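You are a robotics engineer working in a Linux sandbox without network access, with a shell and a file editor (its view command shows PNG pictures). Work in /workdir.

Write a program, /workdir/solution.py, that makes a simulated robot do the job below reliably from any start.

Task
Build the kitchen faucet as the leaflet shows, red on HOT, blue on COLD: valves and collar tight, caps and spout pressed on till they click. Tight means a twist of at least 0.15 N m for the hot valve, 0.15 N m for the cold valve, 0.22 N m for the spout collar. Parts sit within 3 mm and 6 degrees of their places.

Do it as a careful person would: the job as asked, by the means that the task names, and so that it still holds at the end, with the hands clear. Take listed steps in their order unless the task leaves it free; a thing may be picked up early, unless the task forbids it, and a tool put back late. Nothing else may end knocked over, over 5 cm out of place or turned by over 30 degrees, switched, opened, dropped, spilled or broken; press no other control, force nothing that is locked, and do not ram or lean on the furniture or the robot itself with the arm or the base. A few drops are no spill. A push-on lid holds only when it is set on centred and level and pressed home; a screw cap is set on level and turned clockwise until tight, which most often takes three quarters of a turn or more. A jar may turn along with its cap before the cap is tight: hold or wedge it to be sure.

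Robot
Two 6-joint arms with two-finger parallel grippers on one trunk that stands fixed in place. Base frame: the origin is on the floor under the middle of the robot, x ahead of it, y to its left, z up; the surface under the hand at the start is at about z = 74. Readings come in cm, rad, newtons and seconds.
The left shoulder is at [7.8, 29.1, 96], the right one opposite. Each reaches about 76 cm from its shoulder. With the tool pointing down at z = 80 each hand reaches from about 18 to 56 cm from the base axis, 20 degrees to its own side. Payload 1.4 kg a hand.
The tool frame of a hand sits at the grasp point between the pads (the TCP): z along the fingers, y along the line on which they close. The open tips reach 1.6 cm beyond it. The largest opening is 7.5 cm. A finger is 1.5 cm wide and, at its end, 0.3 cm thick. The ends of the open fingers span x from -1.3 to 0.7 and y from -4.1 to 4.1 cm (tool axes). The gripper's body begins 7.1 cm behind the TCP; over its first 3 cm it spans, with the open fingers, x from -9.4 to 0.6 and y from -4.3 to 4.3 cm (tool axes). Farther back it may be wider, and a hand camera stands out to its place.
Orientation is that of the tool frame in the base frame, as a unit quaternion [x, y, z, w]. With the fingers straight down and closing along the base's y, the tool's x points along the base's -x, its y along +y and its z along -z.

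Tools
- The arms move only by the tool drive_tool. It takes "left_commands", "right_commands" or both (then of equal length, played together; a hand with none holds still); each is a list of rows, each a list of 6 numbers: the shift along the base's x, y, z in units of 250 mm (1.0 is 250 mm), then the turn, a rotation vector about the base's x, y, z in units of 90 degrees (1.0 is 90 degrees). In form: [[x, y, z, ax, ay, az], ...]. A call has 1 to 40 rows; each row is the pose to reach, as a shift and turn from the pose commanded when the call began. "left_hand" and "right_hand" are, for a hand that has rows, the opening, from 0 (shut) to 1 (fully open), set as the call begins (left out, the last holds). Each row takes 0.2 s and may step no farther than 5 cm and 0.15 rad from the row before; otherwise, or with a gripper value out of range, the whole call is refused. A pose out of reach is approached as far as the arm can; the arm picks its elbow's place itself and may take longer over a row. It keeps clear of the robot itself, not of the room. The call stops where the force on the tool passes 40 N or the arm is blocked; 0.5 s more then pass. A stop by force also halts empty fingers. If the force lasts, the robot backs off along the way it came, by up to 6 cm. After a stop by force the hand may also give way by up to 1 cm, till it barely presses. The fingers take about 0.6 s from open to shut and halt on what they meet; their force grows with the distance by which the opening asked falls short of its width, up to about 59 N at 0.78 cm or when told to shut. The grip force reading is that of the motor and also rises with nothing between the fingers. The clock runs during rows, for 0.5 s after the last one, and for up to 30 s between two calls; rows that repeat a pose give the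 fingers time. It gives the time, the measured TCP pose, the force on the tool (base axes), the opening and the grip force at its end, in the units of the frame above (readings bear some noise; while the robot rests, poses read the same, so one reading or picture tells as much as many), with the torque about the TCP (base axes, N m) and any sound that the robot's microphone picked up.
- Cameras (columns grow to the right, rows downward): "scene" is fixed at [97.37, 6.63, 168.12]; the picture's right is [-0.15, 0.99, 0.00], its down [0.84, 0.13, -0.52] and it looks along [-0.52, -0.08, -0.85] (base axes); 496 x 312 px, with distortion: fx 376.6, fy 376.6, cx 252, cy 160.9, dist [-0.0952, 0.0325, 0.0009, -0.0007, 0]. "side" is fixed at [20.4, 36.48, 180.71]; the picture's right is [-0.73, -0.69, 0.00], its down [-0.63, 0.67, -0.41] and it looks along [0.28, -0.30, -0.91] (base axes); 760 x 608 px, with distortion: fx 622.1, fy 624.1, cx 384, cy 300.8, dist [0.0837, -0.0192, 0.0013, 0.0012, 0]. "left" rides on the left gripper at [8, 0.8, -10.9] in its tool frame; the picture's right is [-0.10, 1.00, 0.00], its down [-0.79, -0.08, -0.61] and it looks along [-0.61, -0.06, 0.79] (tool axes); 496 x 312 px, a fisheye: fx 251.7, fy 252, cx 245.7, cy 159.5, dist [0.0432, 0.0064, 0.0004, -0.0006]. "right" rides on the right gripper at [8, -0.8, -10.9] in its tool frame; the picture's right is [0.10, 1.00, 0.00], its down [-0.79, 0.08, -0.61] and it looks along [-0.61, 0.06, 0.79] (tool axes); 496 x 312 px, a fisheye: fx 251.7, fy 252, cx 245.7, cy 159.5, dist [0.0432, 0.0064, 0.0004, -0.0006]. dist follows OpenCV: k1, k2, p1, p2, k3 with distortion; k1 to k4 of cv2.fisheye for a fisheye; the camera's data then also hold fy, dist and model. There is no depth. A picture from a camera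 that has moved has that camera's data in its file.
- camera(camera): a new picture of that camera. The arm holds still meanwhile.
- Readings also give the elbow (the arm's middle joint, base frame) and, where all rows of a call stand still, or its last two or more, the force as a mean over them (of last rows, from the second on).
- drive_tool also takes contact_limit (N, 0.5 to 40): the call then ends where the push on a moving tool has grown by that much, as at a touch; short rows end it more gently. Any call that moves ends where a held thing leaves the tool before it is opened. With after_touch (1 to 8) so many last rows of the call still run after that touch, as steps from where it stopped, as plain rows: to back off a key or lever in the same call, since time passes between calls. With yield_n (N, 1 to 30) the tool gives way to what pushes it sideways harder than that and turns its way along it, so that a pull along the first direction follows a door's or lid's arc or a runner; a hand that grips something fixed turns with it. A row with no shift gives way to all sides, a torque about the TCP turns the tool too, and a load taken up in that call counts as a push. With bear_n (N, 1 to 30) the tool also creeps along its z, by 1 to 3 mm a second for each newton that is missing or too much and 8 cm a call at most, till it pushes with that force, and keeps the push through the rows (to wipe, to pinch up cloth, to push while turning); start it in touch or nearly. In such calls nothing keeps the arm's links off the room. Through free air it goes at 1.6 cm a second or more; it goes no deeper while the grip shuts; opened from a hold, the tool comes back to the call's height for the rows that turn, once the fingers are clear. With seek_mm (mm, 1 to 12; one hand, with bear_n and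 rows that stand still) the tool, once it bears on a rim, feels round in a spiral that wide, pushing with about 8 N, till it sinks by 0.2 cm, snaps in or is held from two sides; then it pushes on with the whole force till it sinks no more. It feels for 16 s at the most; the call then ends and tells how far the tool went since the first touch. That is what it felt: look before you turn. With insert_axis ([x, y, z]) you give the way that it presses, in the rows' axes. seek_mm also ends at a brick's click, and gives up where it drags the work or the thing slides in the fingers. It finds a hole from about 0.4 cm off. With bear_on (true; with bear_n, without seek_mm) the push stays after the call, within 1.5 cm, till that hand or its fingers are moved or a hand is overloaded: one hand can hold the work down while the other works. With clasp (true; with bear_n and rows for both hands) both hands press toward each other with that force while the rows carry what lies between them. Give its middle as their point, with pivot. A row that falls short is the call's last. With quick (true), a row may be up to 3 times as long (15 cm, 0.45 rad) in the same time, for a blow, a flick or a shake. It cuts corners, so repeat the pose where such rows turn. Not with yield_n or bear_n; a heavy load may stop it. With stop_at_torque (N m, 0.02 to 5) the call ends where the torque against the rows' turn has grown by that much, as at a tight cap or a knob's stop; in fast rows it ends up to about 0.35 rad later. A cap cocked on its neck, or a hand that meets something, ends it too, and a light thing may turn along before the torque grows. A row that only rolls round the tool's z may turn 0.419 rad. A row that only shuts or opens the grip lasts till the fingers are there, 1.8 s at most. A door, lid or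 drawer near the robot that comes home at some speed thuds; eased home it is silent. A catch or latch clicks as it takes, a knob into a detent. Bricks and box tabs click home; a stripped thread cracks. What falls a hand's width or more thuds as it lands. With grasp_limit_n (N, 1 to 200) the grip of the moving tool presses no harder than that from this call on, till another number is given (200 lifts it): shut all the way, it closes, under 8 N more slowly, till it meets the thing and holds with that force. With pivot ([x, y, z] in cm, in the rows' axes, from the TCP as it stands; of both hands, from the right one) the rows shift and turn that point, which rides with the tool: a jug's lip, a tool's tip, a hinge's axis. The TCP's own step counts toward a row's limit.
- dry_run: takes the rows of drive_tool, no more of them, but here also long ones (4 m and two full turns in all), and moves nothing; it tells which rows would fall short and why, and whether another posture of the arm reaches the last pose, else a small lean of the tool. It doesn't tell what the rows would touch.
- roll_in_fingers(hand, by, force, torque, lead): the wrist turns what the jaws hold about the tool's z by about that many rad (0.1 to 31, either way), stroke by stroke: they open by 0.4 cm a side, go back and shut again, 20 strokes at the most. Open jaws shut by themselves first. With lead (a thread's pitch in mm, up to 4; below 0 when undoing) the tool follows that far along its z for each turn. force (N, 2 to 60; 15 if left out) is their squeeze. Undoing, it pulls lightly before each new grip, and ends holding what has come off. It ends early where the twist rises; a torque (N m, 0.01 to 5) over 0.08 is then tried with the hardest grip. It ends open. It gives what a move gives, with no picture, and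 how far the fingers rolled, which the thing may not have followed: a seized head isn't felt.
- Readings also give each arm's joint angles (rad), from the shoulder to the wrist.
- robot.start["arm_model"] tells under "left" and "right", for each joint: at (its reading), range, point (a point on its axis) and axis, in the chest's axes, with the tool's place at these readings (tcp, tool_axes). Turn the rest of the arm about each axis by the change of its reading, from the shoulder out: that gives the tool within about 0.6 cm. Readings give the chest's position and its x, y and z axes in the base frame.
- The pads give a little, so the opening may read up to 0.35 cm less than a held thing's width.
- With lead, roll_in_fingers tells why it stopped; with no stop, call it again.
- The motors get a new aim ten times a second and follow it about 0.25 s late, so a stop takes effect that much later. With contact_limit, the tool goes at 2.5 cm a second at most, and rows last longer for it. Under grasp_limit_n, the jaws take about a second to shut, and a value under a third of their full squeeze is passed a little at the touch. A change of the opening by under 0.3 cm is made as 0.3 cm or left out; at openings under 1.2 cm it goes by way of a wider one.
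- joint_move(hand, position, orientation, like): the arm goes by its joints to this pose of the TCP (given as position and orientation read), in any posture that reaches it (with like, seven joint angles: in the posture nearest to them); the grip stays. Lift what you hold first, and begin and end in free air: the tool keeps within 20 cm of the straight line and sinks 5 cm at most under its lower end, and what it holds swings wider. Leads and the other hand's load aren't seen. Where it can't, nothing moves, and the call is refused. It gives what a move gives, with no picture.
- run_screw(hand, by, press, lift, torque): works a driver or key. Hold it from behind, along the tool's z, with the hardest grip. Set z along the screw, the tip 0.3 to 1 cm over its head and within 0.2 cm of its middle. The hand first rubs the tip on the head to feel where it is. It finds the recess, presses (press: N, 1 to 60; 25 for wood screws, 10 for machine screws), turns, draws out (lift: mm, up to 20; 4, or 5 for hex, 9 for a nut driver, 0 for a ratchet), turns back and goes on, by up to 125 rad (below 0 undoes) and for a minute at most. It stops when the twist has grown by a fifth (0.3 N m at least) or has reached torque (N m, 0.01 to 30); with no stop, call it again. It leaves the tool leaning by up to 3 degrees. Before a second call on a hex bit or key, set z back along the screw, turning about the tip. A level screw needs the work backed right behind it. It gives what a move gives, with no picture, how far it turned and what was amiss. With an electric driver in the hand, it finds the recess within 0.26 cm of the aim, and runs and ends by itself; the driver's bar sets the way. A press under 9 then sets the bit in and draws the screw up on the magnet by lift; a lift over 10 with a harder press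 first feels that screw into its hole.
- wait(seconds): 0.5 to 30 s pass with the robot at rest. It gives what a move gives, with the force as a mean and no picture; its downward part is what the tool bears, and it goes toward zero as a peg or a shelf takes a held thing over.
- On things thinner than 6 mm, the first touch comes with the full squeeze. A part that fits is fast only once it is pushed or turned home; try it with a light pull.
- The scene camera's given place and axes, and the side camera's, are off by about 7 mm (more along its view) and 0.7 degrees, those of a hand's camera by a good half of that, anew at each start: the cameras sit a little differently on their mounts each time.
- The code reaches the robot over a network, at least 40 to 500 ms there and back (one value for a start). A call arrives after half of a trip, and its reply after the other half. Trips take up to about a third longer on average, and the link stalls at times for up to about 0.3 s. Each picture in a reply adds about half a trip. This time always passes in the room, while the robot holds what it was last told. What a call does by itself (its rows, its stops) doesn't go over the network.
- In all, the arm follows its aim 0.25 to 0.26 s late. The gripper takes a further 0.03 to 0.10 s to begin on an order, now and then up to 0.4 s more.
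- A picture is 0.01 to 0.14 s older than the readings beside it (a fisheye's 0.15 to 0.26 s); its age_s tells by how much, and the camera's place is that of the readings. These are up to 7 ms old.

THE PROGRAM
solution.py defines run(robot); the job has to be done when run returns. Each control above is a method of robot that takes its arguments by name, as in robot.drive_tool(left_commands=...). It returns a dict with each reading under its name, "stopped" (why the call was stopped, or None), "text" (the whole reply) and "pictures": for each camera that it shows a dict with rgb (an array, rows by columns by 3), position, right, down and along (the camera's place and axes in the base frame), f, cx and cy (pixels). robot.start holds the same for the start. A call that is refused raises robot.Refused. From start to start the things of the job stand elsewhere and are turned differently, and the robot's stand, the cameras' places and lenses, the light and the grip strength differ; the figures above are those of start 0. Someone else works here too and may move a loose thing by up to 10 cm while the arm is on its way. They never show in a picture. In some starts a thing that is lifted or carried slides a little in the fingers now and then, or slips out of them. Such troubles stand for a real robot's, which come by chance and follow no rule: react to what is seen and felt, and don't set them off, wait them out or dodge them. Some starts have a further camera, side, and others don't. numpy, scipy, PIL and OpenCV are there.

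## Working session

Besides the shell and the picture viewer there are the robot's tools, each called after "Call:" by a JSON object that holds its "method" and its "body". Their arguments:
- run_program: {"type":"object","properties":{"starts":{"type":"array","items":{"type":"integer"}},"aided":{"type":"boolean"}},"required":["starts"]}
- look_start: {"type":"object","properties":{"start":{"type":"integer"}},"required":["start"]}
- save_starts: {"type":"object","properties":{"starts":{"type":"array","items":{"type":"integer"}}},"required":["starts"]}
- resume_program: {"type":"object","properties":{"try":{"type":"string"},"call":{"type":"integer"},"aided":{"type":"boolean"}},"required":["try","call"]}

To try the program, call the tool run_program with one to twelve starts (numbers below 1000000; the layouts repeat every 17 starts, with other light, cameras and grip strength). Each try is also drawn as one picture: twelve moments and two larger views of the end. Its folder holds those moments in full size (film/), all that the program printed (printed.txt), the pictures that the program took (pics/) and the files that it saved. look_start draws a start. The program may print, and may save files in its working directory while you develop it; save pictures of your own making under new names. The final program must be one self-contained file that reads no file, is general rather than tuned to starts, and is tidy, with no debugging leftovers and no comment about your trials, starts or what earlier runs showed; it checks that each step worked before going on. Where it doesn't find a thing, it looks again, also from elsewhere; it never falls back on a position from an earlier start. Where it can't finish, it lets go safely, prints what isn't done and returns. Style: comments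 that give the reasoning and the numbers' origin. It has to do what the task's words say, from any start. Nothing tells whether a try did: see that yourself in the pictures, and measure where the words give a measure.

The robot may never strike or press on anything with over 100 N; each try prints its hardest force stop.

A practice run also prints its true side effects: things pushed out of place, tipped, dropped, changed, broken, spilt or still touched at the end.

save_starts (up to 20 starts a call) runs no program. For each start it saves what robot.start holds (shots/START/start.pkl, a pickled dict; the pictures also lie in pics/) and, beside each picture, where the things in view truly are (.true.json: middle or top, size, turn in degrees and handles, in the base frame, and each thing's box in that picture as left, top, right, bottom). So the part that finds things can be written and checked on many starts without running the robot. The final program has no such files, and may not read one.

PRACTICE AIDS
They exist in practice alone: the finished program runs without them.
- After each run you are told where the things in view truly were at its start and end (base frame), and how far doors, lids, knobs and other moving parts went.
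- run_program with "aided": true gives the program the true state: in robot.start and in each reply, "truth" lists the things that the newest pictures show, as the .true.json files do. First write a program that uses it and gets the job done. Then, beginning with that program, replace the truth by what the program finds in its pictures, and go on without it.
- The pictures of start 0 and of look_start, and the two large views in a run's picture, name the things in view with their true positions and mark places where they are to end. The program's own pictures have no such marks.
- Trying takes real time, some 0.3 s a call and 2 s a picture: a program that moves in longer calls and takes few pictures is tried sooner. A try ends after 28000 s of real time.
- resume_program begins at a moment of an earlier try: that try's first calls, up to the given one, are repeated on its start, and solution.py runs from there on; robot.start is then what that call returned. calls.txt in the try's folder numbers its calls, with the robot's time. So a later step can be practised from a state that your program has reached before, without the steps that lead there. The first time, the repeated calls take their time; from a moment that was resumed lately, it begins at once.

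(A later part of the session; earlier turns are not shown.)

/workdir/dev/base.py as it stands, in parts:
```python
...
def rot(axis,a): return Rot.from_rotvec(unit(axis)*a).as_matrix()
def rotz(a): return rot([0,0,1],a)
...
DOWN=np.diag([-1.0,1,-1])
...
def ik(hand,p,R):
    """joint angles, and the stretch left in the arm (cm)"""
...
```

View /workdir/start0/pics/000_scene.png

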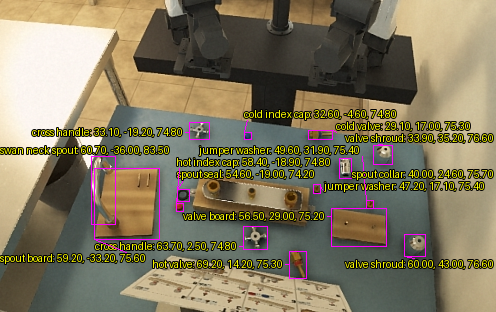

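View /workdir/start0/pics/000_side.png

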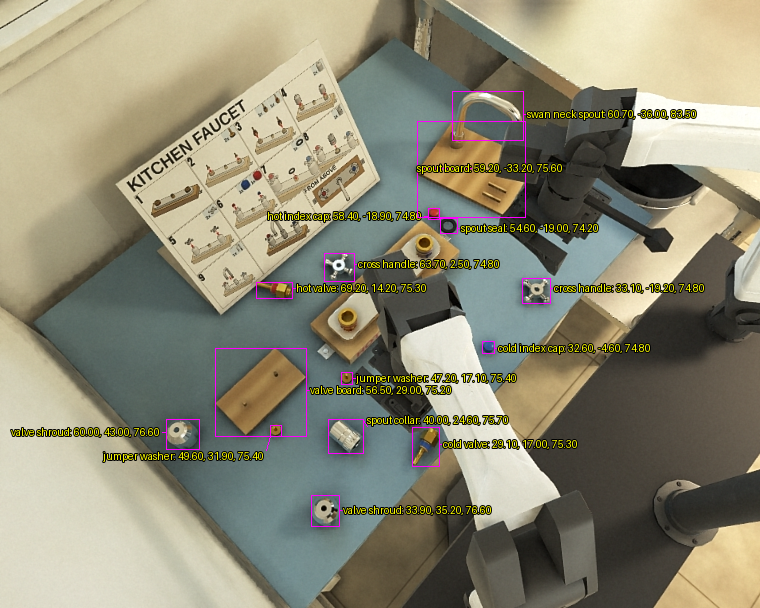

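```bash
cd /workdir; cat dev/ba.py; cat dev/em.py; ls runs/008_start8 runs/009_start0; cat runs/008_start8/printed.txt; ls v
```

```text
import sys; sys.path.insert(0,'/workdir')
from tl import *
import copy
from scipy.sparse import lil_matrix
def samp(F,uv):
    sh=uv.shape[:-1]; u=uv.reshape(-1,sh[-1],2).astype(np.float32)
    return cv2.remap(F,u[...,0],u[...,1],cv2.INTER_LINEAR,borderMode=cv2.BORDER_REPLICATE).reshape(sh+F.shape[2:])
def feats(rgb):
    f=cv2.GaussianBlur(rgb.astype(np.float32),(0,0),0.6)
    return {'w':f[...,0]-f[...,2],'l':f.mean(2),'y':(f[...,0]+f[...,1])/2-f[...,2],'g':f[...,1],'b':-f[...,2]}
def seg(a,b,out,n):
    t=((np.arange(n)+.5)/n)[:,None]; a=np.array(a,float);b=np.array(b,float)
    return a+(b-a)*t,np.tile(unit(b-a),(n,1)),np.tile(out,(n,1))
def box_sil(c,yaw,hx,hy,z0,z1,eye,dens=1.0,ns=None):
    R=rotz(yaw); e=(eye-[c[0],c[1],0])@R; o=[]
    for ax,s in((0,1),(0,-1),(1,1),(1,-1)):
        h=[hx,hy]; n=np.zeros(3); n[ax]=s; a=n*h[ax]; t=np.zeros(3); t[1-ax]=h[1-ax]
        z=z0 if e[ax]*s>h[ax] else z1
        o.append(seg(a-t*.95+UP*z,a+t*.95+UP*z,n,ns[ax]))
    P,T,D=[np.concatenate(x) for x in zip(*o)]
    return P@R.T+[c[0],c[1],0],T@R.T,D@R.T
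def ring(c,r,sg,n=16,a=None):
    if a is None: a=np.arange(n)*2*np.pi/n
    D=np.c_[np.cos(a),np.sin(a),0*a]; return c+r*D,np.c_[-D[:,1],D[:,0],0*a],D*sg
def measure(F,cam,P,T,D,L,mask=None):
    uv=cam.proj(P); t=cam.proj(P+.01*T)-uv; n=np.c_[t[:,1],-t[:,0]]; n/=np.linalg.norm(n,axis=1)[:,None]+1e-12
    n*=np.sign(((cam.proj(P+.01*D)-uv)*n).sum(1))[:,None]
    s=np.arange(-L-1,L+1.01,.5); X=uv[:,None]+s[None,:,None]*n[:,None]
    v=samp(F,X); g=v[:,:-4]-v[:,4:]; s=s[2:-2]
    k=np.clip(np.argmax(g*np.exp(-.5*(s/L)**2),1),1,len(s)-2); i=np.arange(len(k))
    a,b,c=g[i,k-1],g[i,k],g[i,k+1]
    d=s[k]+.5*np.clip(.5*(a-c)/np.minimum(a-2*b+c,-1e-6),-1,1)
    H,W=F.shape; q=uv+d[:,None]*n
    ok=(b>5)&(q[:,0]>3)&(q[:,0]<W-4)&(q[:,1]>3)&(q[:,1]<H-4)&(k>1)&(k<len(s)-2)
    if mask is not None: ok&=samp(mask,q[:,None])[:,0]<.01
    return q,n,ok
def moved(c,x):
    d=copy.copy(c); d.p=c.p+x[:3]; d.R=rmat(x[3:]/57.3)@c.R; return d
def gmask(S,cam):
    im=np.array([s['pic']['rgb'].max(2) for s in S if s['cam']==cam]).astype(np.float32)
    m=(np.percentile(im,85,axis=0)<85).astype(np.uint8); m[:110]=0
    return cv2.dilate(m,np.ones((9,9))).astype(np.float32)
G0=dict(x=38.5,y=5,yaw=0,hx=5,hy=15,zb=77,sy=10.15,zs=80.2,ro=1.6,ri=1.05,zp=80.2,rp=.6,sx=0,vy=0,py=0,rc=1.0,zc=75.5,zv=75.,zsb=75.,z0=74.3,z1=74.3,z2=74.2,z3=74.3)
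def scene(G,truth,eye):
    o=[]; R=rotz(np.radians(G['yaw'])); c=np.array([G['x'],G['y'],0])
    o.append(('w',box_sil(c,np.radians(G['yaw']),G['hx'],G['hy'],G['z0'],G['zb'],eye,ns=(30,12))))
    for s in(1,-1):
        q=c+R@[G['sx'],s*G['sy'],G['zs']]; a=math.atan2(*(q-eye)[1::-1])
        o.append(('y',ring(q,G['ro'],1,a=a+np.linspace(-1.4,1.4,12))))
        o.append(('g',ring(q,G['ri'],-1)))
    o.append(('g',ring(c+R@[G['sx'],0,G['zp']],G['rp'],-1,10)))
    for t in truth:
        n=t['name']; q=np.array(t['centre'])
        if n=='valve board': o.append(('w',box_sil(q,np.radians(t['yaw']+G['vy']),7,4,G['z1'],G['zv'],eye,ns=(8,14))))
        if n=='spout board': o.append(('w',box_sil(q,np.radians(t['yaw']+G['py']),7.5,10,G['z1'],G['zsb'],eye,ns=(12,12))))
        if n=='jumper washer':
            a=math.atan2(*(eye-q)[1::-1]); o.append(('y',ring([q[0],q[1],G['z3']],.95,1,a=a+np.linspace(-1.5,1.5,8))))
        if n=='hot index cap' or n=='cold index cap':
            a=math.atan2(*(eye-q)[1::-1]); k='w' if n[0]=='h' else 'w-'
            for z,aa in((G['z2'],a),(G['zc'],a+np.pi)):
                P,T,D=ring([q[0],q[1],z],G['rc'],1 if n[0]=='h' else -1,a=aa+np.linspace(-1.4,1.4,7)); o.append(('w',(P,T,D)))
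    return o
def solve(S,G,free,masks,Ls=(14,10,6,4,3,2,2)):
    C=[Cam(s['pic']) for s in S]; F=[feats(c.rgb) for c in C]; X=np.zeros((len(S),6))
    for it,L in enumerate(Ls):
        fr=free if L<7 else free[:3]
        H=np.zeros((len(fr)+6*len(S),)*2); g=np.zeros(len(H)); st=[]
        for j,s in enumerate(S):
            c=moved(C[j],X[j]); eye=c.p; sc=scene(G,s['truth'],eye)
            M=[measure(F[j][k],c,*m,L,masks.get(s['cam'])) for k,m in sc]
            q,n,ok=[np.concatenate(x) for x in zip(*M)]
            def res(G,x): return ((moved(C[j],x).proj(np.concatenate([m[0] for k,m in scene(G,s['truth'],eye)]))-q)*n).sum(1)[ok]
            r=res(G,X[j]); J=[(res({**G,f:G[f]+1e-3},X[j])-r)/1e-3 for f in fr]+[(res(G,X[j]+1e-3*e)-r)/1e-3 for e in np.eye(6)]
            J=np.array(J).T; J[abs(J)>500]=0; w=1/(1+(r/(L/4))**2)/max(.25,(L/4)**2)/2
            idx=list(range(len(fr)))+list(range(len(fr)+6*j,len(fr)+6*j+6))
            H[np.ix_(idx,idx)]+=J.T@(J*w[:,None]); g[idx]+=J.T@(w*r)
            pr=1/np.array([1,1,1,3,3,3.])**2; k=idx[-6:]; H[k,k]+=pr; g[k]+=pr*X[j]
            st.append((ok.sum(),np.median(abs(r))))
        H[range(len(fr)),range(len(fr))]+=1
        d=-np.linalg.solve(H,g)
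        for f,v in zip(fr,d): G[f]+=v
        X+=d[len(fr):].reshape(-1,6)
    return G,X,[moved(c,x) for c,x in zip(C,X)],st
if __name__=='__main__':
    S=snaps('005'); masks={h:gmask(S,h) for h in SIDE}; S=S[9:]
    G,X,C,stt=solve(S,dict(G0),[k for k in G0 if k not in('zv','zsb')],masks,(16,14,12,10,8,6,4,3,3,2,2))
    print({k:round(float(v),2) for k,v in G.items()})
    for s,x,c,t in zip(S,X,C,stt):
        if s['cam'] in SIDE:
            h=s['cam']; p,R=pose(s['r'],h); c0=Cam(s['pic']); dR=rmat(x[3:]/57.3)
            0 and print(h[0],s['n'],x,'tcp',c.p+dR@(p-c0.p)-p,'tool',x[3:]@R,t[0],round(t[1],2))
    pickle.dump((S,X),open('/workdir/v/ba8.pkl','wb'))
    o=[]
    for s,c in list(zip(S,C))[1::8]:
        im=big(c.rgb,1.5)
        for k,m in scene(G,s['truth'],c.p): draw(im,c,m[0],1.5)
        o.append(im)
    save(grid(o,2),'g1')
import sys; sys.path.insert(0,'/workdir')
from tl import *
S,X=pickle.load(open('/workdir/v/ba8.pkl','rb'))
for h in SIDE:
    D=[(s,x) for s,x in zip(S,X) if s['cam']==h]
    Q=np.array([joints(s['r'],h) for s,x in D]); sg=np.sign(np.diff(Q,axis=0,prepend=Q[:1]))
    def grav(q):
        p,R=fk(h,q); c=p+R@[-4,0,-12]; a1=q[1]; a2=q[1]+q[2]-np.pi/2; a3=a2+q[3]-np.pi/2
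        r1=26.4*np.sin(a1); r2=24.5*np.cos(a2)+6*np.sin(a2); r3=-12*np.sin(a3)
        return np.array([0,(r1+.7*r2+.3*r3)/30,(r2+.5*r3)/25,r3/12,-np.sin(q[4]-np.pi/2)*np.cos(a3),0])
    def res(v,use):
        o=[]
        for (s,x),q,g in zip(D,Q,sg):
            c=Cam(s['pic']); p,R=fk(h,q); cp=(c.p-p)@R; cR=R.T@c.R
            dq=v[:6]*('o' in use)+v[12:18]*grav(q)*('g' in use)+v[18:24]*g*('b' in use)+v[24:30]*(q-Q.mean(0))*('s' in use)
            p2,R2=fk(h,q+dq/57.3)
            cp2=p2+R2@(cp+v[6:9]); cR2=R2@rmat(v[9:12]/57.3)@cR
            tR=rmat(x[3:]/57.3)@c.R; tp=c.p+x[:3]
            e=np.r_[(cp2+cR2@[0,0,22])-(tp+tR@[0,0,22]),rvec(cR2@tR.T)*57.3]
            o.append(e)
        return np.array(o)
    for use in('','o','og','ob','ogb','ogs','ogbs'):
        f=least_squares(lambda v:np.r_[(res(v,use)/[.05,.05,.05,.2,.2,.2]).ravel(),v/2],np.zeros(30),loss='soft_l1')
        r=res(f.x,use); print(h,use,'mad',1.48*np.median(abs(r),0),'std',r.std(0)); 
        if use in('o','ogb','ogbs'): print(f.x.reshape(-1,6))
runs/008_start8:
calls.txt
film
film.png
pics
printed.txt
snap0004_left.pkl
snap0008_left.pkl
snap0010_left.pkl
snap0016_left.pkl
snap0022_left.pkl
snap0025_left.pkl
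snap0028_left.pkl
snap0032_left.pkl
snap0034_left.pkl
snap0040_left.pkl
snap0046_left.pkl
snap0049_left.pkl
solution.py

runs/009_start0:
calls.txt
dr.pkl
film
film.png
pics
printed.txt
solution.py
[7] at: tcp [23.18 30.43 87.71] F [0.3, -0.2, 1.4] T [-0.01, 0.04, -0.01] w 3.02 0.1 | ([23.4, 30.3, 75.4], -149.0, 0) left hand out of reach, approached as far as the arm can: row 1 (row 1: the arm would meet the robot's body; short by 2.4 cm and 0.0 rad)
[9] shut: tcp [23.24 30.45 87.71] F [0.7, -0.5, -0.1] T [-0.04, 0.02, 0.01] w 0.0 26.8 | ([23.4, 30.3, 75.4], -149.0, 0)
[11] up: tcp [ 23.3   30.47 104.77] F [-1.3, -0.5, -0.8] T [-0.01, 0.02, 0.02] w 0.0 26.8 | ([23.4, 30.3, 75.4], -149.0, 0) left hand out of reach, approached as far as the arm can: row 6 (row 6: joint 4 at its end (1 is at the shoulder); short by 0.6 cm and 0.0 rad)
[16] over: tcp [38.4  15.13 85.44] F [-1.0, 0.5, 1.0] T [0.01, 0.03, 0.01] w 0.0 26.5 | ([18.7, 13.6, 75.4], -109.0, 0)
[20] servo: tcp [54.44 16.7  85.11] F [0.0, 0.4, 0.7] T [0.02, -0.03, -0.01] w 0.0 26.7 | ([23.4, 30.3, 75.4], -149.0, 0) left hand out of reach, approached as far as the arm can: row 1 (row 1: the arm can't take that pose from this posture; short by 2.9 cm and 0.0 rad)
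[21] seek: tcp [54.13 16.74 77.33] F [-0.9, 0.2, 2.4] T [-0.04, -0.26, -0.02] w 0.0 26.3 | ([23.4, 30.3, 75.4], -149.0, 0)
[23] open: tcp [54.12 16.72 77.14] F [1.0, 0.0, 0.7] T [0.03, -0.1, -0.03] w 2.0 0.0 | ([23.4, 30.3, 75.4], -149.0, 0)
[25] off: tcp [54.11 16.65 86.12] F [-1.8, 0.3, 0.1] T [0.0, -0.03, 0.02] w 2.0 0.0 | ([23.4, 30.3, 75.4], -149.0, 0) left hand out of reach, approached as far as the arm can: row 4 (row 4: the arm can't take that pose from this posture; short by 0.9 cm and 0.0 rad)
[31] at: tcp [18.63 13.57 84.42] F [-0.1, 0.1, 0.7] T [0.03, 0.02, -0.01] w 3.01 0.1 | ([18.7, 13.6, 75.4], -109.0, 0) left hand out of reach, approached as far as the arm can: row 1 (row 1: the arm would meet the robot's body; short by 2.5 cm and 0.0 rad) stops so far: 1
[33] shut: tcp [18.6  13.56 84.33] F [-0.3, 0.7, 0.3] T [-0.02, 0.0, -0.02] w 0.0 13.6 | ([18.7, 13.6, 75.4], -109.0, 0) stops so far: 1
[35] up: tcp [ 18.64  13.31 104.8 ] F [-0.1, 0.5, -0.7] T [0.0, 0.02, -0.02] w 0.0 13.3 | ([18.7, 13.6, 75.4], -109.0, 0) left hand out of reach, approached as far as the arm can: row 8 (row 8: joint 4 at its end (1 is at the shoulder); short by 1.6 cm and 0.0 rad) stops so far: 1
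[40] over: tcp [37.66 -4.52 85.5 ] F [0.0, 0.7, 0.2] T [0.02, 0.0, 0.02] w 0.0 13.4 | ([18.7, 13.6, 75.4], -109.0, 0) stops so far: 1
[44] servo: tcp [40.38 -6.83 85.43] F [-0.4, 1.2, -0.3] T [-0.01, 0.01, 0.0] w 0.0 13.4 | ([18.7, 13.6, 75.4], -109.0, 0) left hand out of reach, approached as far as the arm can: row 1 (row 1: the arm can't take that pose from this posture; short by 2.8 cm and 0.0 rad) stops so far: 1
[45] seek: tcp [40.2  -6.66 80.18] F [-1.1, -0.7, 7.4] T [-0.06, 0.03, -0.02] w 0.0 13.6 | ([18.7, 13.6, 75.4], -109.0, 0) the left tool went since the first touch: [0.02, 0.0, 0.03] stops so far: 1
[47] open: tcp [40.9  -6.65 80.28] F [4.7, -3.3, 10.3] T [0.04, 0.21, 0.02] w 1.96 0.1 | ([18.7, 13.6, 75.4], -109.0, 0) stops so far: 1
[49] off: tcp [39.55 -5.43 89.56] F [-1.0, 2.9, 0.2] T [-0.02, -0.01, 0.0] w 2.0 0.2 | ([18.7, 13.6, 75.4], -109.0, 0) stops so far: 1
a.png
ba8.pkl
g1.png
g2.png
leaf.png
sc.png
```

```bash
cd /workdir; cat > /tmp/a.py <<'E'
import sys; sys.path.insert(0,'/workdir')
from tl import *
import re,collections
L=pickle.load(open('runs/009_start0/dr.pkl','rb'))
print(len(L))
c=collections.Counter(re.sub(r'[\d.]+','#',t)[:260] for g,P,t in L)
for k,v in c.most_common(8): print(v,k)
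print(L[3][2]); print(L[10][2])
E
python /tmp/a.py
```

```text
399
206 every row is in reach
10 left hand would fall short: row #, #, #, #, #, #, #, #, #, #, # (row #: the arm would meet the robot's body; short by # cm and # rad; no clear posture reaches the last pose from here)
9 left hand would fall short: row # (row #: the arm would meet the robot's body; short by # cm and # rad; no clear posture reaches the last pose from here; it does with the tool turned by [-#, #, -#] rad about the base axes)
8 left hand would fall short: row #, #, #, # (row #: the arm would meet the robot's body; short by # cm and # rad; no clear posture reaches the last pose from here; it does with the tool turned by [-#, #, #] rad about the base axes)
8 left hand would fall short: row #, #, #, #, # (row #: the arm would meet the robot's body; short by # cm and # rad; no clear posture reaches the last pose from here; it does with the tool turned by [-#, #, -#] rad about the base axes)
7 left hand would fall short: row #, #, #, #, #, #, #, #, # (row #: the arm would meet the robot's body; short by # cm and # rad; no clear posture reaches the last pose from here)
6 left hand would fall short: row #, # (row #: the arm would meet the robot's body; short by # cm and # rad; no clear posture reaches the last pose from here; it does with the tool turned by [-#, #, #] rad about the base axes)
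6 left hand would fall short: row #, #, #, #, #, #, #, #, #, # (row #: the arm would meet the robot's body; short by # cm and # rad; no clear posture reaches the last pose from here)
every row is in reach
every row is in reach
```

```bash
cd /workdir; cat > dev/col.py <<'E'
import sys; sys.path.insert(0,'/workdir')
from tl import *
import re
L=pickle.load(open('runs/009_start0/dr.pkl','rb'))
D=[]
for g,P,t in L:
    if t.startswith('every'): D.append((g,P[-1],0)); D.append((g,P[-8],0)); continue
    rows=[int(x) for x in re.search(r'row ([\d, ]+) \(',t).group(1).split(',')]
    if "robot's body" not in t: print(t[:200]); continue
    k=rows[0]-1
    if k<7: continue
    D.append((g,P[k],1)); D.append((g,P[k-1],0))
print(len(D),sum(d[2] for d in D))
def pts(g,p,R):
    q,_=ik('left',p,R); o={}
    o['cam']=p+R@[8.7,.8,-11.8]
    o['tcp']=p
    o['mot']=p+R@[-4.4,0,-12]
    o['wr']=p+R@[-4.4,0,-16.63]
    return q,o
for g,(p,R),y in D:
    if y:
        q,o=pts(g,p,R)
        print(g,p,'q',q,'cam',o['cam'],'wr',o['wr'])
pickle.dump(D,open('v/col.pkl','wb'))
E
python dev/col.py | head -90
```

```text
798 193
7.5 [28.92  7.11 79.6 ] q [ 1.15  0.42  2.33  0.3   2.04 -1.76] cam [31.31  6.91 94.08] wr [17.72  4.14 92.32]
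7.5 [28.19 43.11 76.4 ] q [-0.52  0.22  2.6  -0.05  1.62  0.14] cam [17.95 36.03 84.19] wr [26.61 41.87 93.49]
7.5 [18.29 32.4  76.  ] q [-0.18  0.24  2.66  0.37  1.57 -0.02] cam [11.13 32.06 88.81] wr [24.69 33.43 91.93]
7.5 [23.18 38.63 81.6 ] q [-0.81  0.13  2.47  0.66  1.39  0.98] cam [23.78 32.59 94.97] wr [21.38 46.23 96.93]
7.5 [23.5  36.59 76.8 ] q [ 0.26  0.28  2.78  0.14  2.   -1.41] cam [24.65 39.36 91.17] wr [22.18 25.64 90.  ]
7.5 [25.26  3.12 79.2 ] q [ 0.98  0.45  2.04  0.65  1.37 -1.59] cam [34.81  8.3  89.08] wr [24.36  2.54 96.37]
7.5 [29.81 19.86 78.8 ] q [0.48 0.11 2.59 0.08 1.84 0.61] cam [16.96 18.28 85.73] wr [26.71 19.28 95.71]
7.5 [23.01 33.13 76.8 ] q [0.17 0.05 2.83 0.21 2.19 1.49] cam [18.85 19.81 81.37] wr [21.54 27.25 92.9 ]
7.5 [20.88 46.47 78.4 ] q [-0.66  0.2   2.48  0.57  2.05  1.81] cam [30.54 37.41 84.76] wr [23.88 43.98 95.16]
7.5 [18.97 32.99 78.  ] q [-0.45  0.49  2.36  0.74  1.45  0.24] cam [16.58 31.97 92.45] wr [27.55 40.5  90.88]
7.5 [20.54  8.15 78.4 ] q [0.92 0.27 2.36 0.49 1.73 1.46] cam [11.11  3.42 88.61] wr [21.92  8.98 95.53]
7.5 [22.3  28.55 80.8 ] q [ 0.   -0.21  2.73  0.56  1.23 -1.41] cam [21.27 40.69 88.98] wr [22.08 29.98 97.94]
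7.5 [28.53 16.07 82.8 ] q [ 0.71 -0.14  2.71  0.    1.95  0.53] cam [14.47 17.86 86.62] wr [21.64 16.55 98.56]
7.5 [28.    1.35 77.6 ] q [ 0.96  0.38  2.37 -0.18  1.74  0.26] cam [17.55 10.41 82.53] wr [23.54  4.79 93.85]
7.5 [24.66 24.39 76.4 ] q [ 0.4   0.15  2.67  0.32  1.44 -1.52] cam [28.9  33.66 86.96] wr [23.91 22.33 93.46]
7.5 [20.88  2.5  76.  ] q [0.81 0.45 2.38 0.23 1.32 1.9 ] cam [17.69 -1.8  89.67] wr [24.91 10.11 90.89]
7.5 [25.8  33.67 78.4 ] q [ 0.04  0.01  2.72  0.39  1.6  -1.98] cam [30.17 40.76 90.49] wr [23.61 29.21 94.87]
7.5 [21.76 45.93 78.8 ] q [-0.91  0.19  2.47  0.44  1.64  0.98] cam [24.01 36.57 89.89] wr [20.79 48.87 95.72]
7.5 [20.11 38.76 78.8 ] q [-0.24  0.09  2.64  0.47  1.66 -0.98] cam [15.23 44.32 91.48] wr [24.67 34.58 94.85]
7.5 [23.87 16.   76.8 ] q [0.66 0.21 2.55 0.18 1.61 0.17] cam [14.56 21.73 86.6 ] wr [24.71 15.56 93.98]
7.5 [22.12 44.29 80.  ] q [-0.63 -0.15  2.8   0.07  1.81  0.47] cam [16.06 32.52 86.34] wr [20.54 40.7  96.75]
7.5 [28.37 38.25 80.  ] q [-0.38 -0.07  2.73  0.01  1.49 -0.16] cam [15.33 36.4  86.5 ] wr [24.73 37.51 96.8 ]
7.5 [23.57 -6.66 76.  ] q [ 1.01  0.65  1.93  0.29  1.08 -1.03] cam [31.31  4.61 81.37] wr [26.21 -2.28 92.43]
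7.5 [18.22 -7.   76.8 ] q [1.03 0.73 1.81 0.62 1.3  1.53] cam [13.25 -8.81 90.5 ] wr [25.83 -2.82 91.65]
7.5 [17.56 11.75 76.  ] q [0.85 0.3  2.5  0.33 1.58 0.97] cam [ 8.69 11.45 87.69] wr [21.73 12.28 92.68]
7.5 [24.48 22.01 76.  ] q [0.54 0.19 2.64 0.33 1.98 1.62] cam [17.78 11.19 83.32] wr [23.24 19.68 93.  ]
7.5 [21.14 27.   79.2 ] q [ 0.2  -0.2   2.82  0.3   1.49 -0.33] cam [11.92 33.46 88.63] wr [21.46 26.81 96.4 ]
7.5 [23.28  8.06 76.4 ] q [ 0.87  0.32  2.42  0.17  1.33 -0.8 ] cam [25.64 19.94 84.69] wr [23.45  9.35 93.55]
7.5 [23.44 39.11 75.6 ] q [-0.4   0.27  2.57  0.24  1.54 -0.49] cam [14.02 40.71 86.75] wr [26.63 38.83 92.5 ]
7.5 [26.29 12.65 76.4 ] q [0.66 0.35 2.36 0.35 1.73 1.13] cam [16.47  8.5  86.49] wr [27.55 13.3  93.54]
7.5 [24.28 37.67 76.8 ] q [ 0.17  0.24  2.82  0.06  1.98 -1.61] cam [25.74 40.71 91.09] wr [22.1  27.23 90.3 ]
7.5 [21.37 19.05 80.8 ] q [ 0.26  0.02  2.61  0.64  0.92 -1.78] cam [27.88 31.61 84.7 ] wr [24.16 25.27 96.59]
7.5 [28.14 24.17 83.6 ] q [ 0.79  0.1   2.54  0.56  2.05 -1.44] cam [30.15 25.41 98.09] wr [20.91 15.06 96.28]
7.5 [23.65 20.68 77.2 ] q [ 0.33  0.13  2.64  0.38  1.13 -1.59] cam [28.78 32.51 84.22] wr [24.68 23.53 94.13]
7.5 [28.16  9.7  75.6 ] q [0.72 0.46 2.25 0.29 1.72 0.76] cam [17.13  9.94 85.29] wr [28.94  9.74 92.78]
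7.5 [20.69  4.96 76.  ] q [0.79 0.42 2.38 0.31 1.39 1.74] cam [16.29  0.22 89.18] wr [24.98 10.92 91.56]
7.5 [23.83 11.93 80.4 ] q [ 0.98  0.4   2.15  0.71  1.68 -0.75] cam [25.75 18.38 93.45] wr [22.64  5.01 96.1 ]
7.5 [19.29  2.24 78.8 ] q [1.04 0.55 1.94 0.69 1.55 0.54] cam [12.51  6.83 90.99] wr [23.83 -0.22 95.21]
7.5 [20.47 15.91 78.4 ] q [0.52 0.14 2.59 0.43 1.53 1.3 ] cam [14.1  10.78 90.6 ] wr [24.16 19.54 94.8 ]
7.5 [25.36 16.04 75.6 ] q [ 0.6   0.31  2.48  0.39  1.28 -1.69] cam [33.64 24.44 84.34] wr [25.79 16.54 92.79]
7.5 [21.95  2.35 81.2 ] q [ 1.01  0.25  2.26  0.32  1.36 -0.58] cam [23.37 14.74 88.95] wr [22.06  4.4  98.28]
7.5 [23.37 18.01 75.6 ] q [ 0.49  0.18  2.69  0.14  1.18 -1.23] cam [26.32 30.35 82.98] wr [23.8  20.52 92.61]
7.5 [20.43 13.1  75.6 ] q [0.77 0.33 2.48 0.29 1.62 0.73] cam [10.99 14.24 86.79] wr [23.7  12.98 92.49]
7.5 [21.86 -7.47 80.4 ] q [ 1.18  0.86  1.32  0.99  1.57 -0.12] cam [20.37  0.91 92.36] wr [ 23.11 -12.02  96.94]
7.5 [19.82 12.5  77.6 ] q [0.86 0.5  2.15 0.69 1.55 0.11] cam [15.91 17.22 90.94] wr [25.49  7.24 92.97]
7.5 [28.92  4.33 79.2 ] q [0.94 0.46 2.04 0.56 2.02 1.4 ] cam [17.03 -0.96 85.98] wr [25.95  2.79 96.07]
7.5 [22.14 26.51 80.  ] q [ 0.47 -0.    2.64  0.53  1.6  -0.97] cam [21.83 34.79 92.12] wr [22.81 21.53 96.45]
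7.5 [26.43 34.68 83.6 ] q [-0.71 -0.05  2.61  0.6   1.23  1.52] cam [28.39 30.82 97.63] wr [20.52 42.37 97.8 ]
7.5 [20.6  23.68 76.4 ] q [-0.02  0.3   2.62  0.39  1.37  0.88] cam [16.7  19.91 90.04] wr [25.79 30.46 91.34]
7.5 [28.54 -7.21 79.6 ] q [ 1.23  0.95  1.26  1.04  1.86 -1.2 ] cam [32.67 -4.76 93.48] wr [ 21.51 -13.17  94.13]
7.5 [21.97 28.85 80.4 ] q [-0.23 -0.07  2.68  0.55  1.52  1.13] cam [19.5  21.13 92.65] wr [23.07 34.01 96.77]
7.5 [25.19 28.57 76.8 ] q [ 0.25  0.1   2.7   0.35  1.51 -1.76] cam [29.85 36.81 88.02] wr [23.8  25.54 93.68]
7.5 [21.68 40.67 75.6 ] q [-0.86  0.11  2.85 -0.01  1.04 -1.19] cam [ 9.35 46.57 80.98] wr [16.96 42.6  92.03]
7.5 [28.22  3.88 78.8 ] q [ 1.13  0.68  1.84  0.76  1.89 -1.17] cam [31.63  6.36 92.87] wr [21.5  -3.29 92.92]
7.5 [22.77 -6.18 79.2 ] q [ 1.08  0.56  1.9   0.42  1.23 -0.88] cam [28.91  5.09 86.33] wr [23.99 -3.56 96.16]
7.5 [21.82 23.59 81.2 ] q [ 0.22 -0.12  2.65  0.67  1.16 -1.73] cam [27.15 35.2  88.43] wr [22.81 26.17 98.18]
7.5 [29.61 41.41 76.8 ] q [-0.46  0.23  2.55  0.02  1.52 -0.14] cam [17.75 38.44 84.93] wr [28.16 40.95 93.93]
7.5 [23.92 36.88 77.2 ] q [-0.23  0.16  2.61  0.51  1.97  1.89] cam [29.62 25.47 84.47] wr [25.28 34.53 94.19]
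7.5 [29.68 20.9  81.2 ] q [ 0.48 -0.08  2.7   0.04  1.87  0.51] cam [16.   20.24 86.48] wr [24.49 20.35 97.59]
7.5 [27.49  8.31 80.8 ] q [0.92 0.22 2.34 0.32 2.03 1.04] cam [14.12  6.75 86.66] wr [23.04  7.52 97.4 ]
7.5 [22.51 18.61 79.6 ] q [ 0.74 -0.05  2.68  0.37  1.97  1.23] cam [11.01 12.98 86.78] wr [20.06 17.21 96.57]
7.5 [22.36 -7.99 77.2 ] q [1.15 0.73 1.66 0.63 1.77 1.03] cam [11.35 -5.97 86.71] wr [22.85 -8.04 94.39]
7.5 [22.63 37.6  76.8 ] q [-0.51  0.13  2.66  0.47  1.24 -1.93] cam [21.34 49.75 84.93] wr [22.37 39.1  93.93]
7.5 [27.94 14.52 78.  ] q [0.63 0.23 2.45 0.2  1.74 0.56] cam [16.14 15.89 86.63] wr [27.13 14.56 95.18]
7.5 [22.07 36.25 77.6 ] q [ 0.24  0.28  2.69  0.35  1.95 -1.14] cam [22.35 39.59 91.89] wr [23.74 25.69 91.08]
7.5 [28.64 -6.79 80.4 ] q [1.13 0.74 1.52 0.85 2.1  1.51] cam [ 15.9  -11.22  86.21] wr [24.41 -8.55 96.98]
7.5 [23.49 13.47 82.  ] q [ 0.95  0.17  2.34  0.65  1.61 -1.15] cam [28.34 20.09 94.17] wr [20.88  9.05 98.42]
7.5 [17.78 38.35 77.2 ] q [-0.48  0.07  2.73  0.33  1.56 -0.51] cam [ 8.83 39.37 88.8 ] wr [21.8  38.26 93.93]
7.5 [25.89  6.92 84.8 ] q [ 1.23  0.31  2.19  0.69  2.02 -1.48] cam [28.68  7.28 99.21] wr [15.66  2.38 97.86]
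7.5 [27.85 13.98 81.6 ] q [ 1.    0.35  2.25  0.65  1.92 -1.28] cam [31.04 16.4  95.72] wr [21.24  6.43 95.57]
7.5 [24.91 23.85 77.2 ] q [0.31 0.08 2.69 0.15 1.67 0.41] cam [13.68 23.33 86.64] wr [25.3 23.9 94.4]
7.5 [23.37  2.54 82.4 ] q [ 1.19  0.41  2.01  0.75  1.67 -1.38] cam [30.1   5.9  95.01] wr [18.29 -0.73 98.51]
7.5 [17.94  8.59 76.  ] q [0.96 0.34 2.42 0.33 1.65 1.03] cam [ 8.11  8.71 86.91] wr [20.71  8.78 92.98]
7.5 [23.81 38.22 80.  ] q [-0.63 -0.17  2.79  0.24  1.13 -0.98] cam [11.91 44.39 85.99] wr [19.83 39.99 96.64]
7.5 [26.    0.27 77.2 ] q [ 1.    0.4   2.33 -0.12  1.65  0.14] cam [17.63 10.86 82.97] wr [22.92  3.72 93.77]
7.5 [24.16 10.86 77.2 ] q [ 0.78  0.15  2.68 -0.18  1.47 -0.19] cam [17.67 22.42 83.52] wr [22.02 14.17 93.95]
7.5 [22.03 40.73 78.  ] q [-0.43  0.07  2.66  0.41  1.49 -1.55] cam [18.51 49.71 89.06] wr [23.37 37.98 94.93]
7.5 [25.5  23.73 83.6 ] q [ 0.79 -0.19  2.72  0.55  1.9  -1.76] cam [29.58 25.58 97.58] wr [17.64 18.31 97.91]
7.5 [25.77 23.07 78.8 ] q [ 0.29 -0.07  2.78  0.06  1.41 -0.39] cam [16.67 31.89 86.21] wr [23.85 24.7  95.82]
7.5 [22.47 37.8  80.4 ] q [-0.51 -0.09  2.66  0.54  1.24 -1.47] cam [16.31 48.2  88.74] wr [21.77 38.82 97.56]
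7.5 [19.34 35.89 78.8 ] q [ 0.04  0.3   2.53  0.61  1.8  -0.65] cam [17.02 39.03 92.96] wr [26.91 29.14 92.69]
7.5 [18.71 22.23 76.  ] q [0.05 0.44 2.54 0.46 1.3  0.7 ] cam [15.58 20.68 90.26] wr [26.84 28.95 89.59]
7.5 [25.19 38.16 80.  ] q [-0.51 -0.12  2.74  0.2   1.25 -0.76] cam [13.04 42.72 86.87] wr [22.1  39.11 96.9 ]
7.5 [25.51 31.33 82.  ] q [-0.47 -0.06  2.65  0.57  1.37  1.52] cam [27.31 25.42 95.32] wr [22.34 38.33 97.39]
7.5 [21.91 12.95 77.2 ] q [0.55 0.21 2.61 0.3  1.45 1.78] cam [18.71  6.42 89.96] wr [24.05 18.93 93.19]
7.5 [24.22 28.47 76.4 ] q [-0.3   0.16  2.75  0.24  1.42  1.5 ] cam [24.96 21.6  89.35] wr [22.71 35.1  92.2 ]
7.5 [22.39  5.27 81.2 ] q [1.15 0.26 2.26 0.54 2.12 1.42] cam [ 9.12  2.17 86.67] wr [17.6   3.85 97.66]
7.5 [20.44  9.08 78.8 ] q [0.68 0.25 2.46 0.43 1.39 1.57] cam [15.76  4.51 91.94] wr [24.97 14.75 94.4 ]
7.5 [29.88 30.93 79.6 ] q [-0.12 -0.04  2.73  0.01  1.33 -0.46] cam [17.87 36.7  85.76] wr [26.05 32.49 96.3 ]
```

```bash
cd /workdir; cat > dev/col2.py <<'E'
import sys; sys.path.insert(0,'/workdir')
from tl import *
D=pickle.load(open('v/col.pkl','rb'))
def prim(g,p,R):
    q,_=ik('left',p,R); o={}
    T=lambda L:p+np.array(L,float)@R.T
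    o['cam']=T([[8.7,.8,-11.8]])
    o['stalk']=T([[x,.4,-12] for x in(0,3,6)])
    o['body']=T([[x,y,z] for x in(-9.5,-4.4,.6) for y in(-4.2,0,4.2) for z in(-7,-9.5)])
    o['fin']=T([[x,s*(g/2+t),z] for s in(-1,1) for x,z,t in((0,1.6,.3),(-2.1,0,.7),(-4.3,-2,1.2),(-7,-4,1.8),(-10,-5,2.2),(-10,-6.3,2.4))])
    o['mot']=T([[-4.4,0,z] for z in(-10,-13,-16.6,-20)])
    Rw=R@DOWN@rot([0,0,1],-q[5])
    w=T([[-4.4,0,-16.63]])[0]
    o['wm']=np.array([w+Rw@[x,0,0] for x in(3,6)])
    o['wm2']=np.array([w+Rw@[-3,0,0]])
    return q,o
def box(P,lo,hi): 
    d=np.maximum(np.maximum(lo-P,P-hi),0); return np.linalg.norm(d,axis=1).min()
def cap(P,a,b):
    t=np.clip((P-a)@(b-a)/((b-a)@(b-a)),0,1); return np.linalg.norm(P-a-t[:,None]*(b-a),axis=1).min()
X=[];Y=[];names=None
for g,(p,R),y in D:
    q,o=prim(g,p,R); sh=np.array([6,30,96.])+rotz(-q[0])@[2,0,0]; el=sh+rotz(-q[0])@rot([0,1,0],q[1])@[0,0,26.4]
    f={}
    for k,P in o.items():
        f[k+'-plat']=box(P,np.array([-8.3,-44,80.2]),np.array([15.3,44,86.1]))
        f[k+'-col']=cap(P,np.array([6,30,86.]),np.array([6,30,96.]))
        f[k+'-sh']=cap(P,sh,sh+[0,0,.01])
        f[k+'-up']=cap(P,sh,el)
    X.append(list(f.values())); Y.append(y); names=list(f)
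X=np.array(X);Y=np.array(Y)
mn=X[Y==0].min(0)
for k in np.argsort(-((X[Y==1]<mn+.0).sum(0))):
    print(names[k],'min free',round(mn[k],2),'5 least free',np.sort(X[Y==0][:,k])[:6],'explains',(X[Y==1][:,k]<mn[k]).sum(),(X[Y==1][:,k]<mn[k]+.6).sum(),(X[Y==1][:,k]<mn[k]+1.2).sum())
for m in(0,.3,.6,1,1.5,2): print(m,((X<mn+m).any(1))[Y==1].mean(),((X<mn+m).any(1))[Y==0].mean())
pickle.dump((X,Y,names),open('v/col2.pkl','wb'))
E
python dev/col2.py
```

```text
cam-plat min free 0.49 5 least free [0.49 0.84 0.9  0.91 0.92 0.94] explains 4 33 47
stalk-col min free 8.34 5 least free [ 8.34  8.52  8.52  8.88  9.62 10.69] explains 3 4 4
body-col min free 10.27 5 least free [10.27 10.28 10.57 10.84 11.02 11.16] explains 3 7 11
cam-col min free 5.9 5 least free [5.9  5.92 6.91 7.21 7.41 8.05] explains 2 2 3
fin-col min free 10.4 5 least free [10.4  10.63 10.81 11.64 11.96 12.18] explains 2 3 4
mot-up min free 12.63 5 least free [12.63 12.9  13.04 13.24 13.34 13.42] explains 2 6 11
mot-sh min free 12.63 5 least free [12.63 12.9  13.04 13.24 13.36 13.44] explains 2 6 11
mot-col min free 14.47 5 least free [14.47 14.77 14.93 15.22 15.23 15.34] explains 2 6 10
wm-col min free 17.47 5 least free [17.47 17.77 18.03 18.34 18.46 18.56] explains 2 4 9
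wm2-col min free 11.47 5 least free [11.47 11.77 12.05 12.34 12.46 12.57] explains 2 4 8
wm2-up min free 9.66 5 least free [ 9.66 10.05 10.54 10.62 10.74 10.87] explains 2 4 9
wm2-sh min free 9.66 5 least free [ 9.66 10.05 10.54 10.62 10.74 10.87] explains 2 4 9
fin-up min free 11.85 5 least free [11.85 12.51 12.52 13.22 13.65 13.75] explains 1 1 3
stalk-up min free 8.55 5 least free [ 8.55  9.11  9.52 10.2  10.63 10.88] explains 1 2 3
stalk-sh min free 8.55 5 least free [ 8.55  9.11  9.52 10.2  10.63 10.88] explains 1 2 3
stalk-plat min free 0.35 5 least free [0.35 0.41 0.72 0.77 0.88 0.99] explains 1 3 12
wm-sh min free 15.61 5 least free [15.61 16.03 16.45 16.46 16.59 16.61] explains 1 5 10
body-up min free 10.77 5 least free [10.77 11.01 11.04 11.55 11.79 11.79] explains 1 4 9
fin-sh min free 11.85 5 least free [11.85 12.51 12.52 13.22 13.65 13.75] explains 1 1 3
wm-up min free 15.61 5 least free [15.61 16.03 16.45 16.46 16.59 16.61] explains 1 5 10
body-sh min free 10.77 5 least free [10.77 11.01 11.04 11.55 11.79 11.79] explains 1 4 9
body-plat min free 0.0 5 least free [0.   0.   0.   0.   0.   0.05] explains 0 32 61
cam-up min free 7.67 5 least free [7.67 7.85 8.3  9.02 9.08 9.16] explains 0 2 3
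cam-sh min free 7.67 5 least free [7.67 7.85 8.3  9.02 9.08 9.16] explains 0 2 3
fin-plat min free 0.0 5 least free [0. 0. 0. 0. 0. 0.] explains 0 43 61
mot-plat min free 4.28 5 least free [4.28 4.53 4.85 4.88 5.03 5.04] explains 0 4 11
wm-plat min free 4.98 5 least free [4.98 5.68 7.66 7.69 7.99 8.01] explains 0 0 0
wm2-plat min free 3.69 5 least free [3.69 4.04 4.21 4.76 5.06 5.69] explains 0 0 0
0 0.08290155440414508 0.0
0.3 0.39378238341968913 0.0628099173553719
0.6 0.5544041450777202 0.10909090909090909
1 0.694300518134715 0.1933884297520661
1.5 0.772020725388601 0.26611570247933886
2 0.8756476683937824 0.32066115702479336
```

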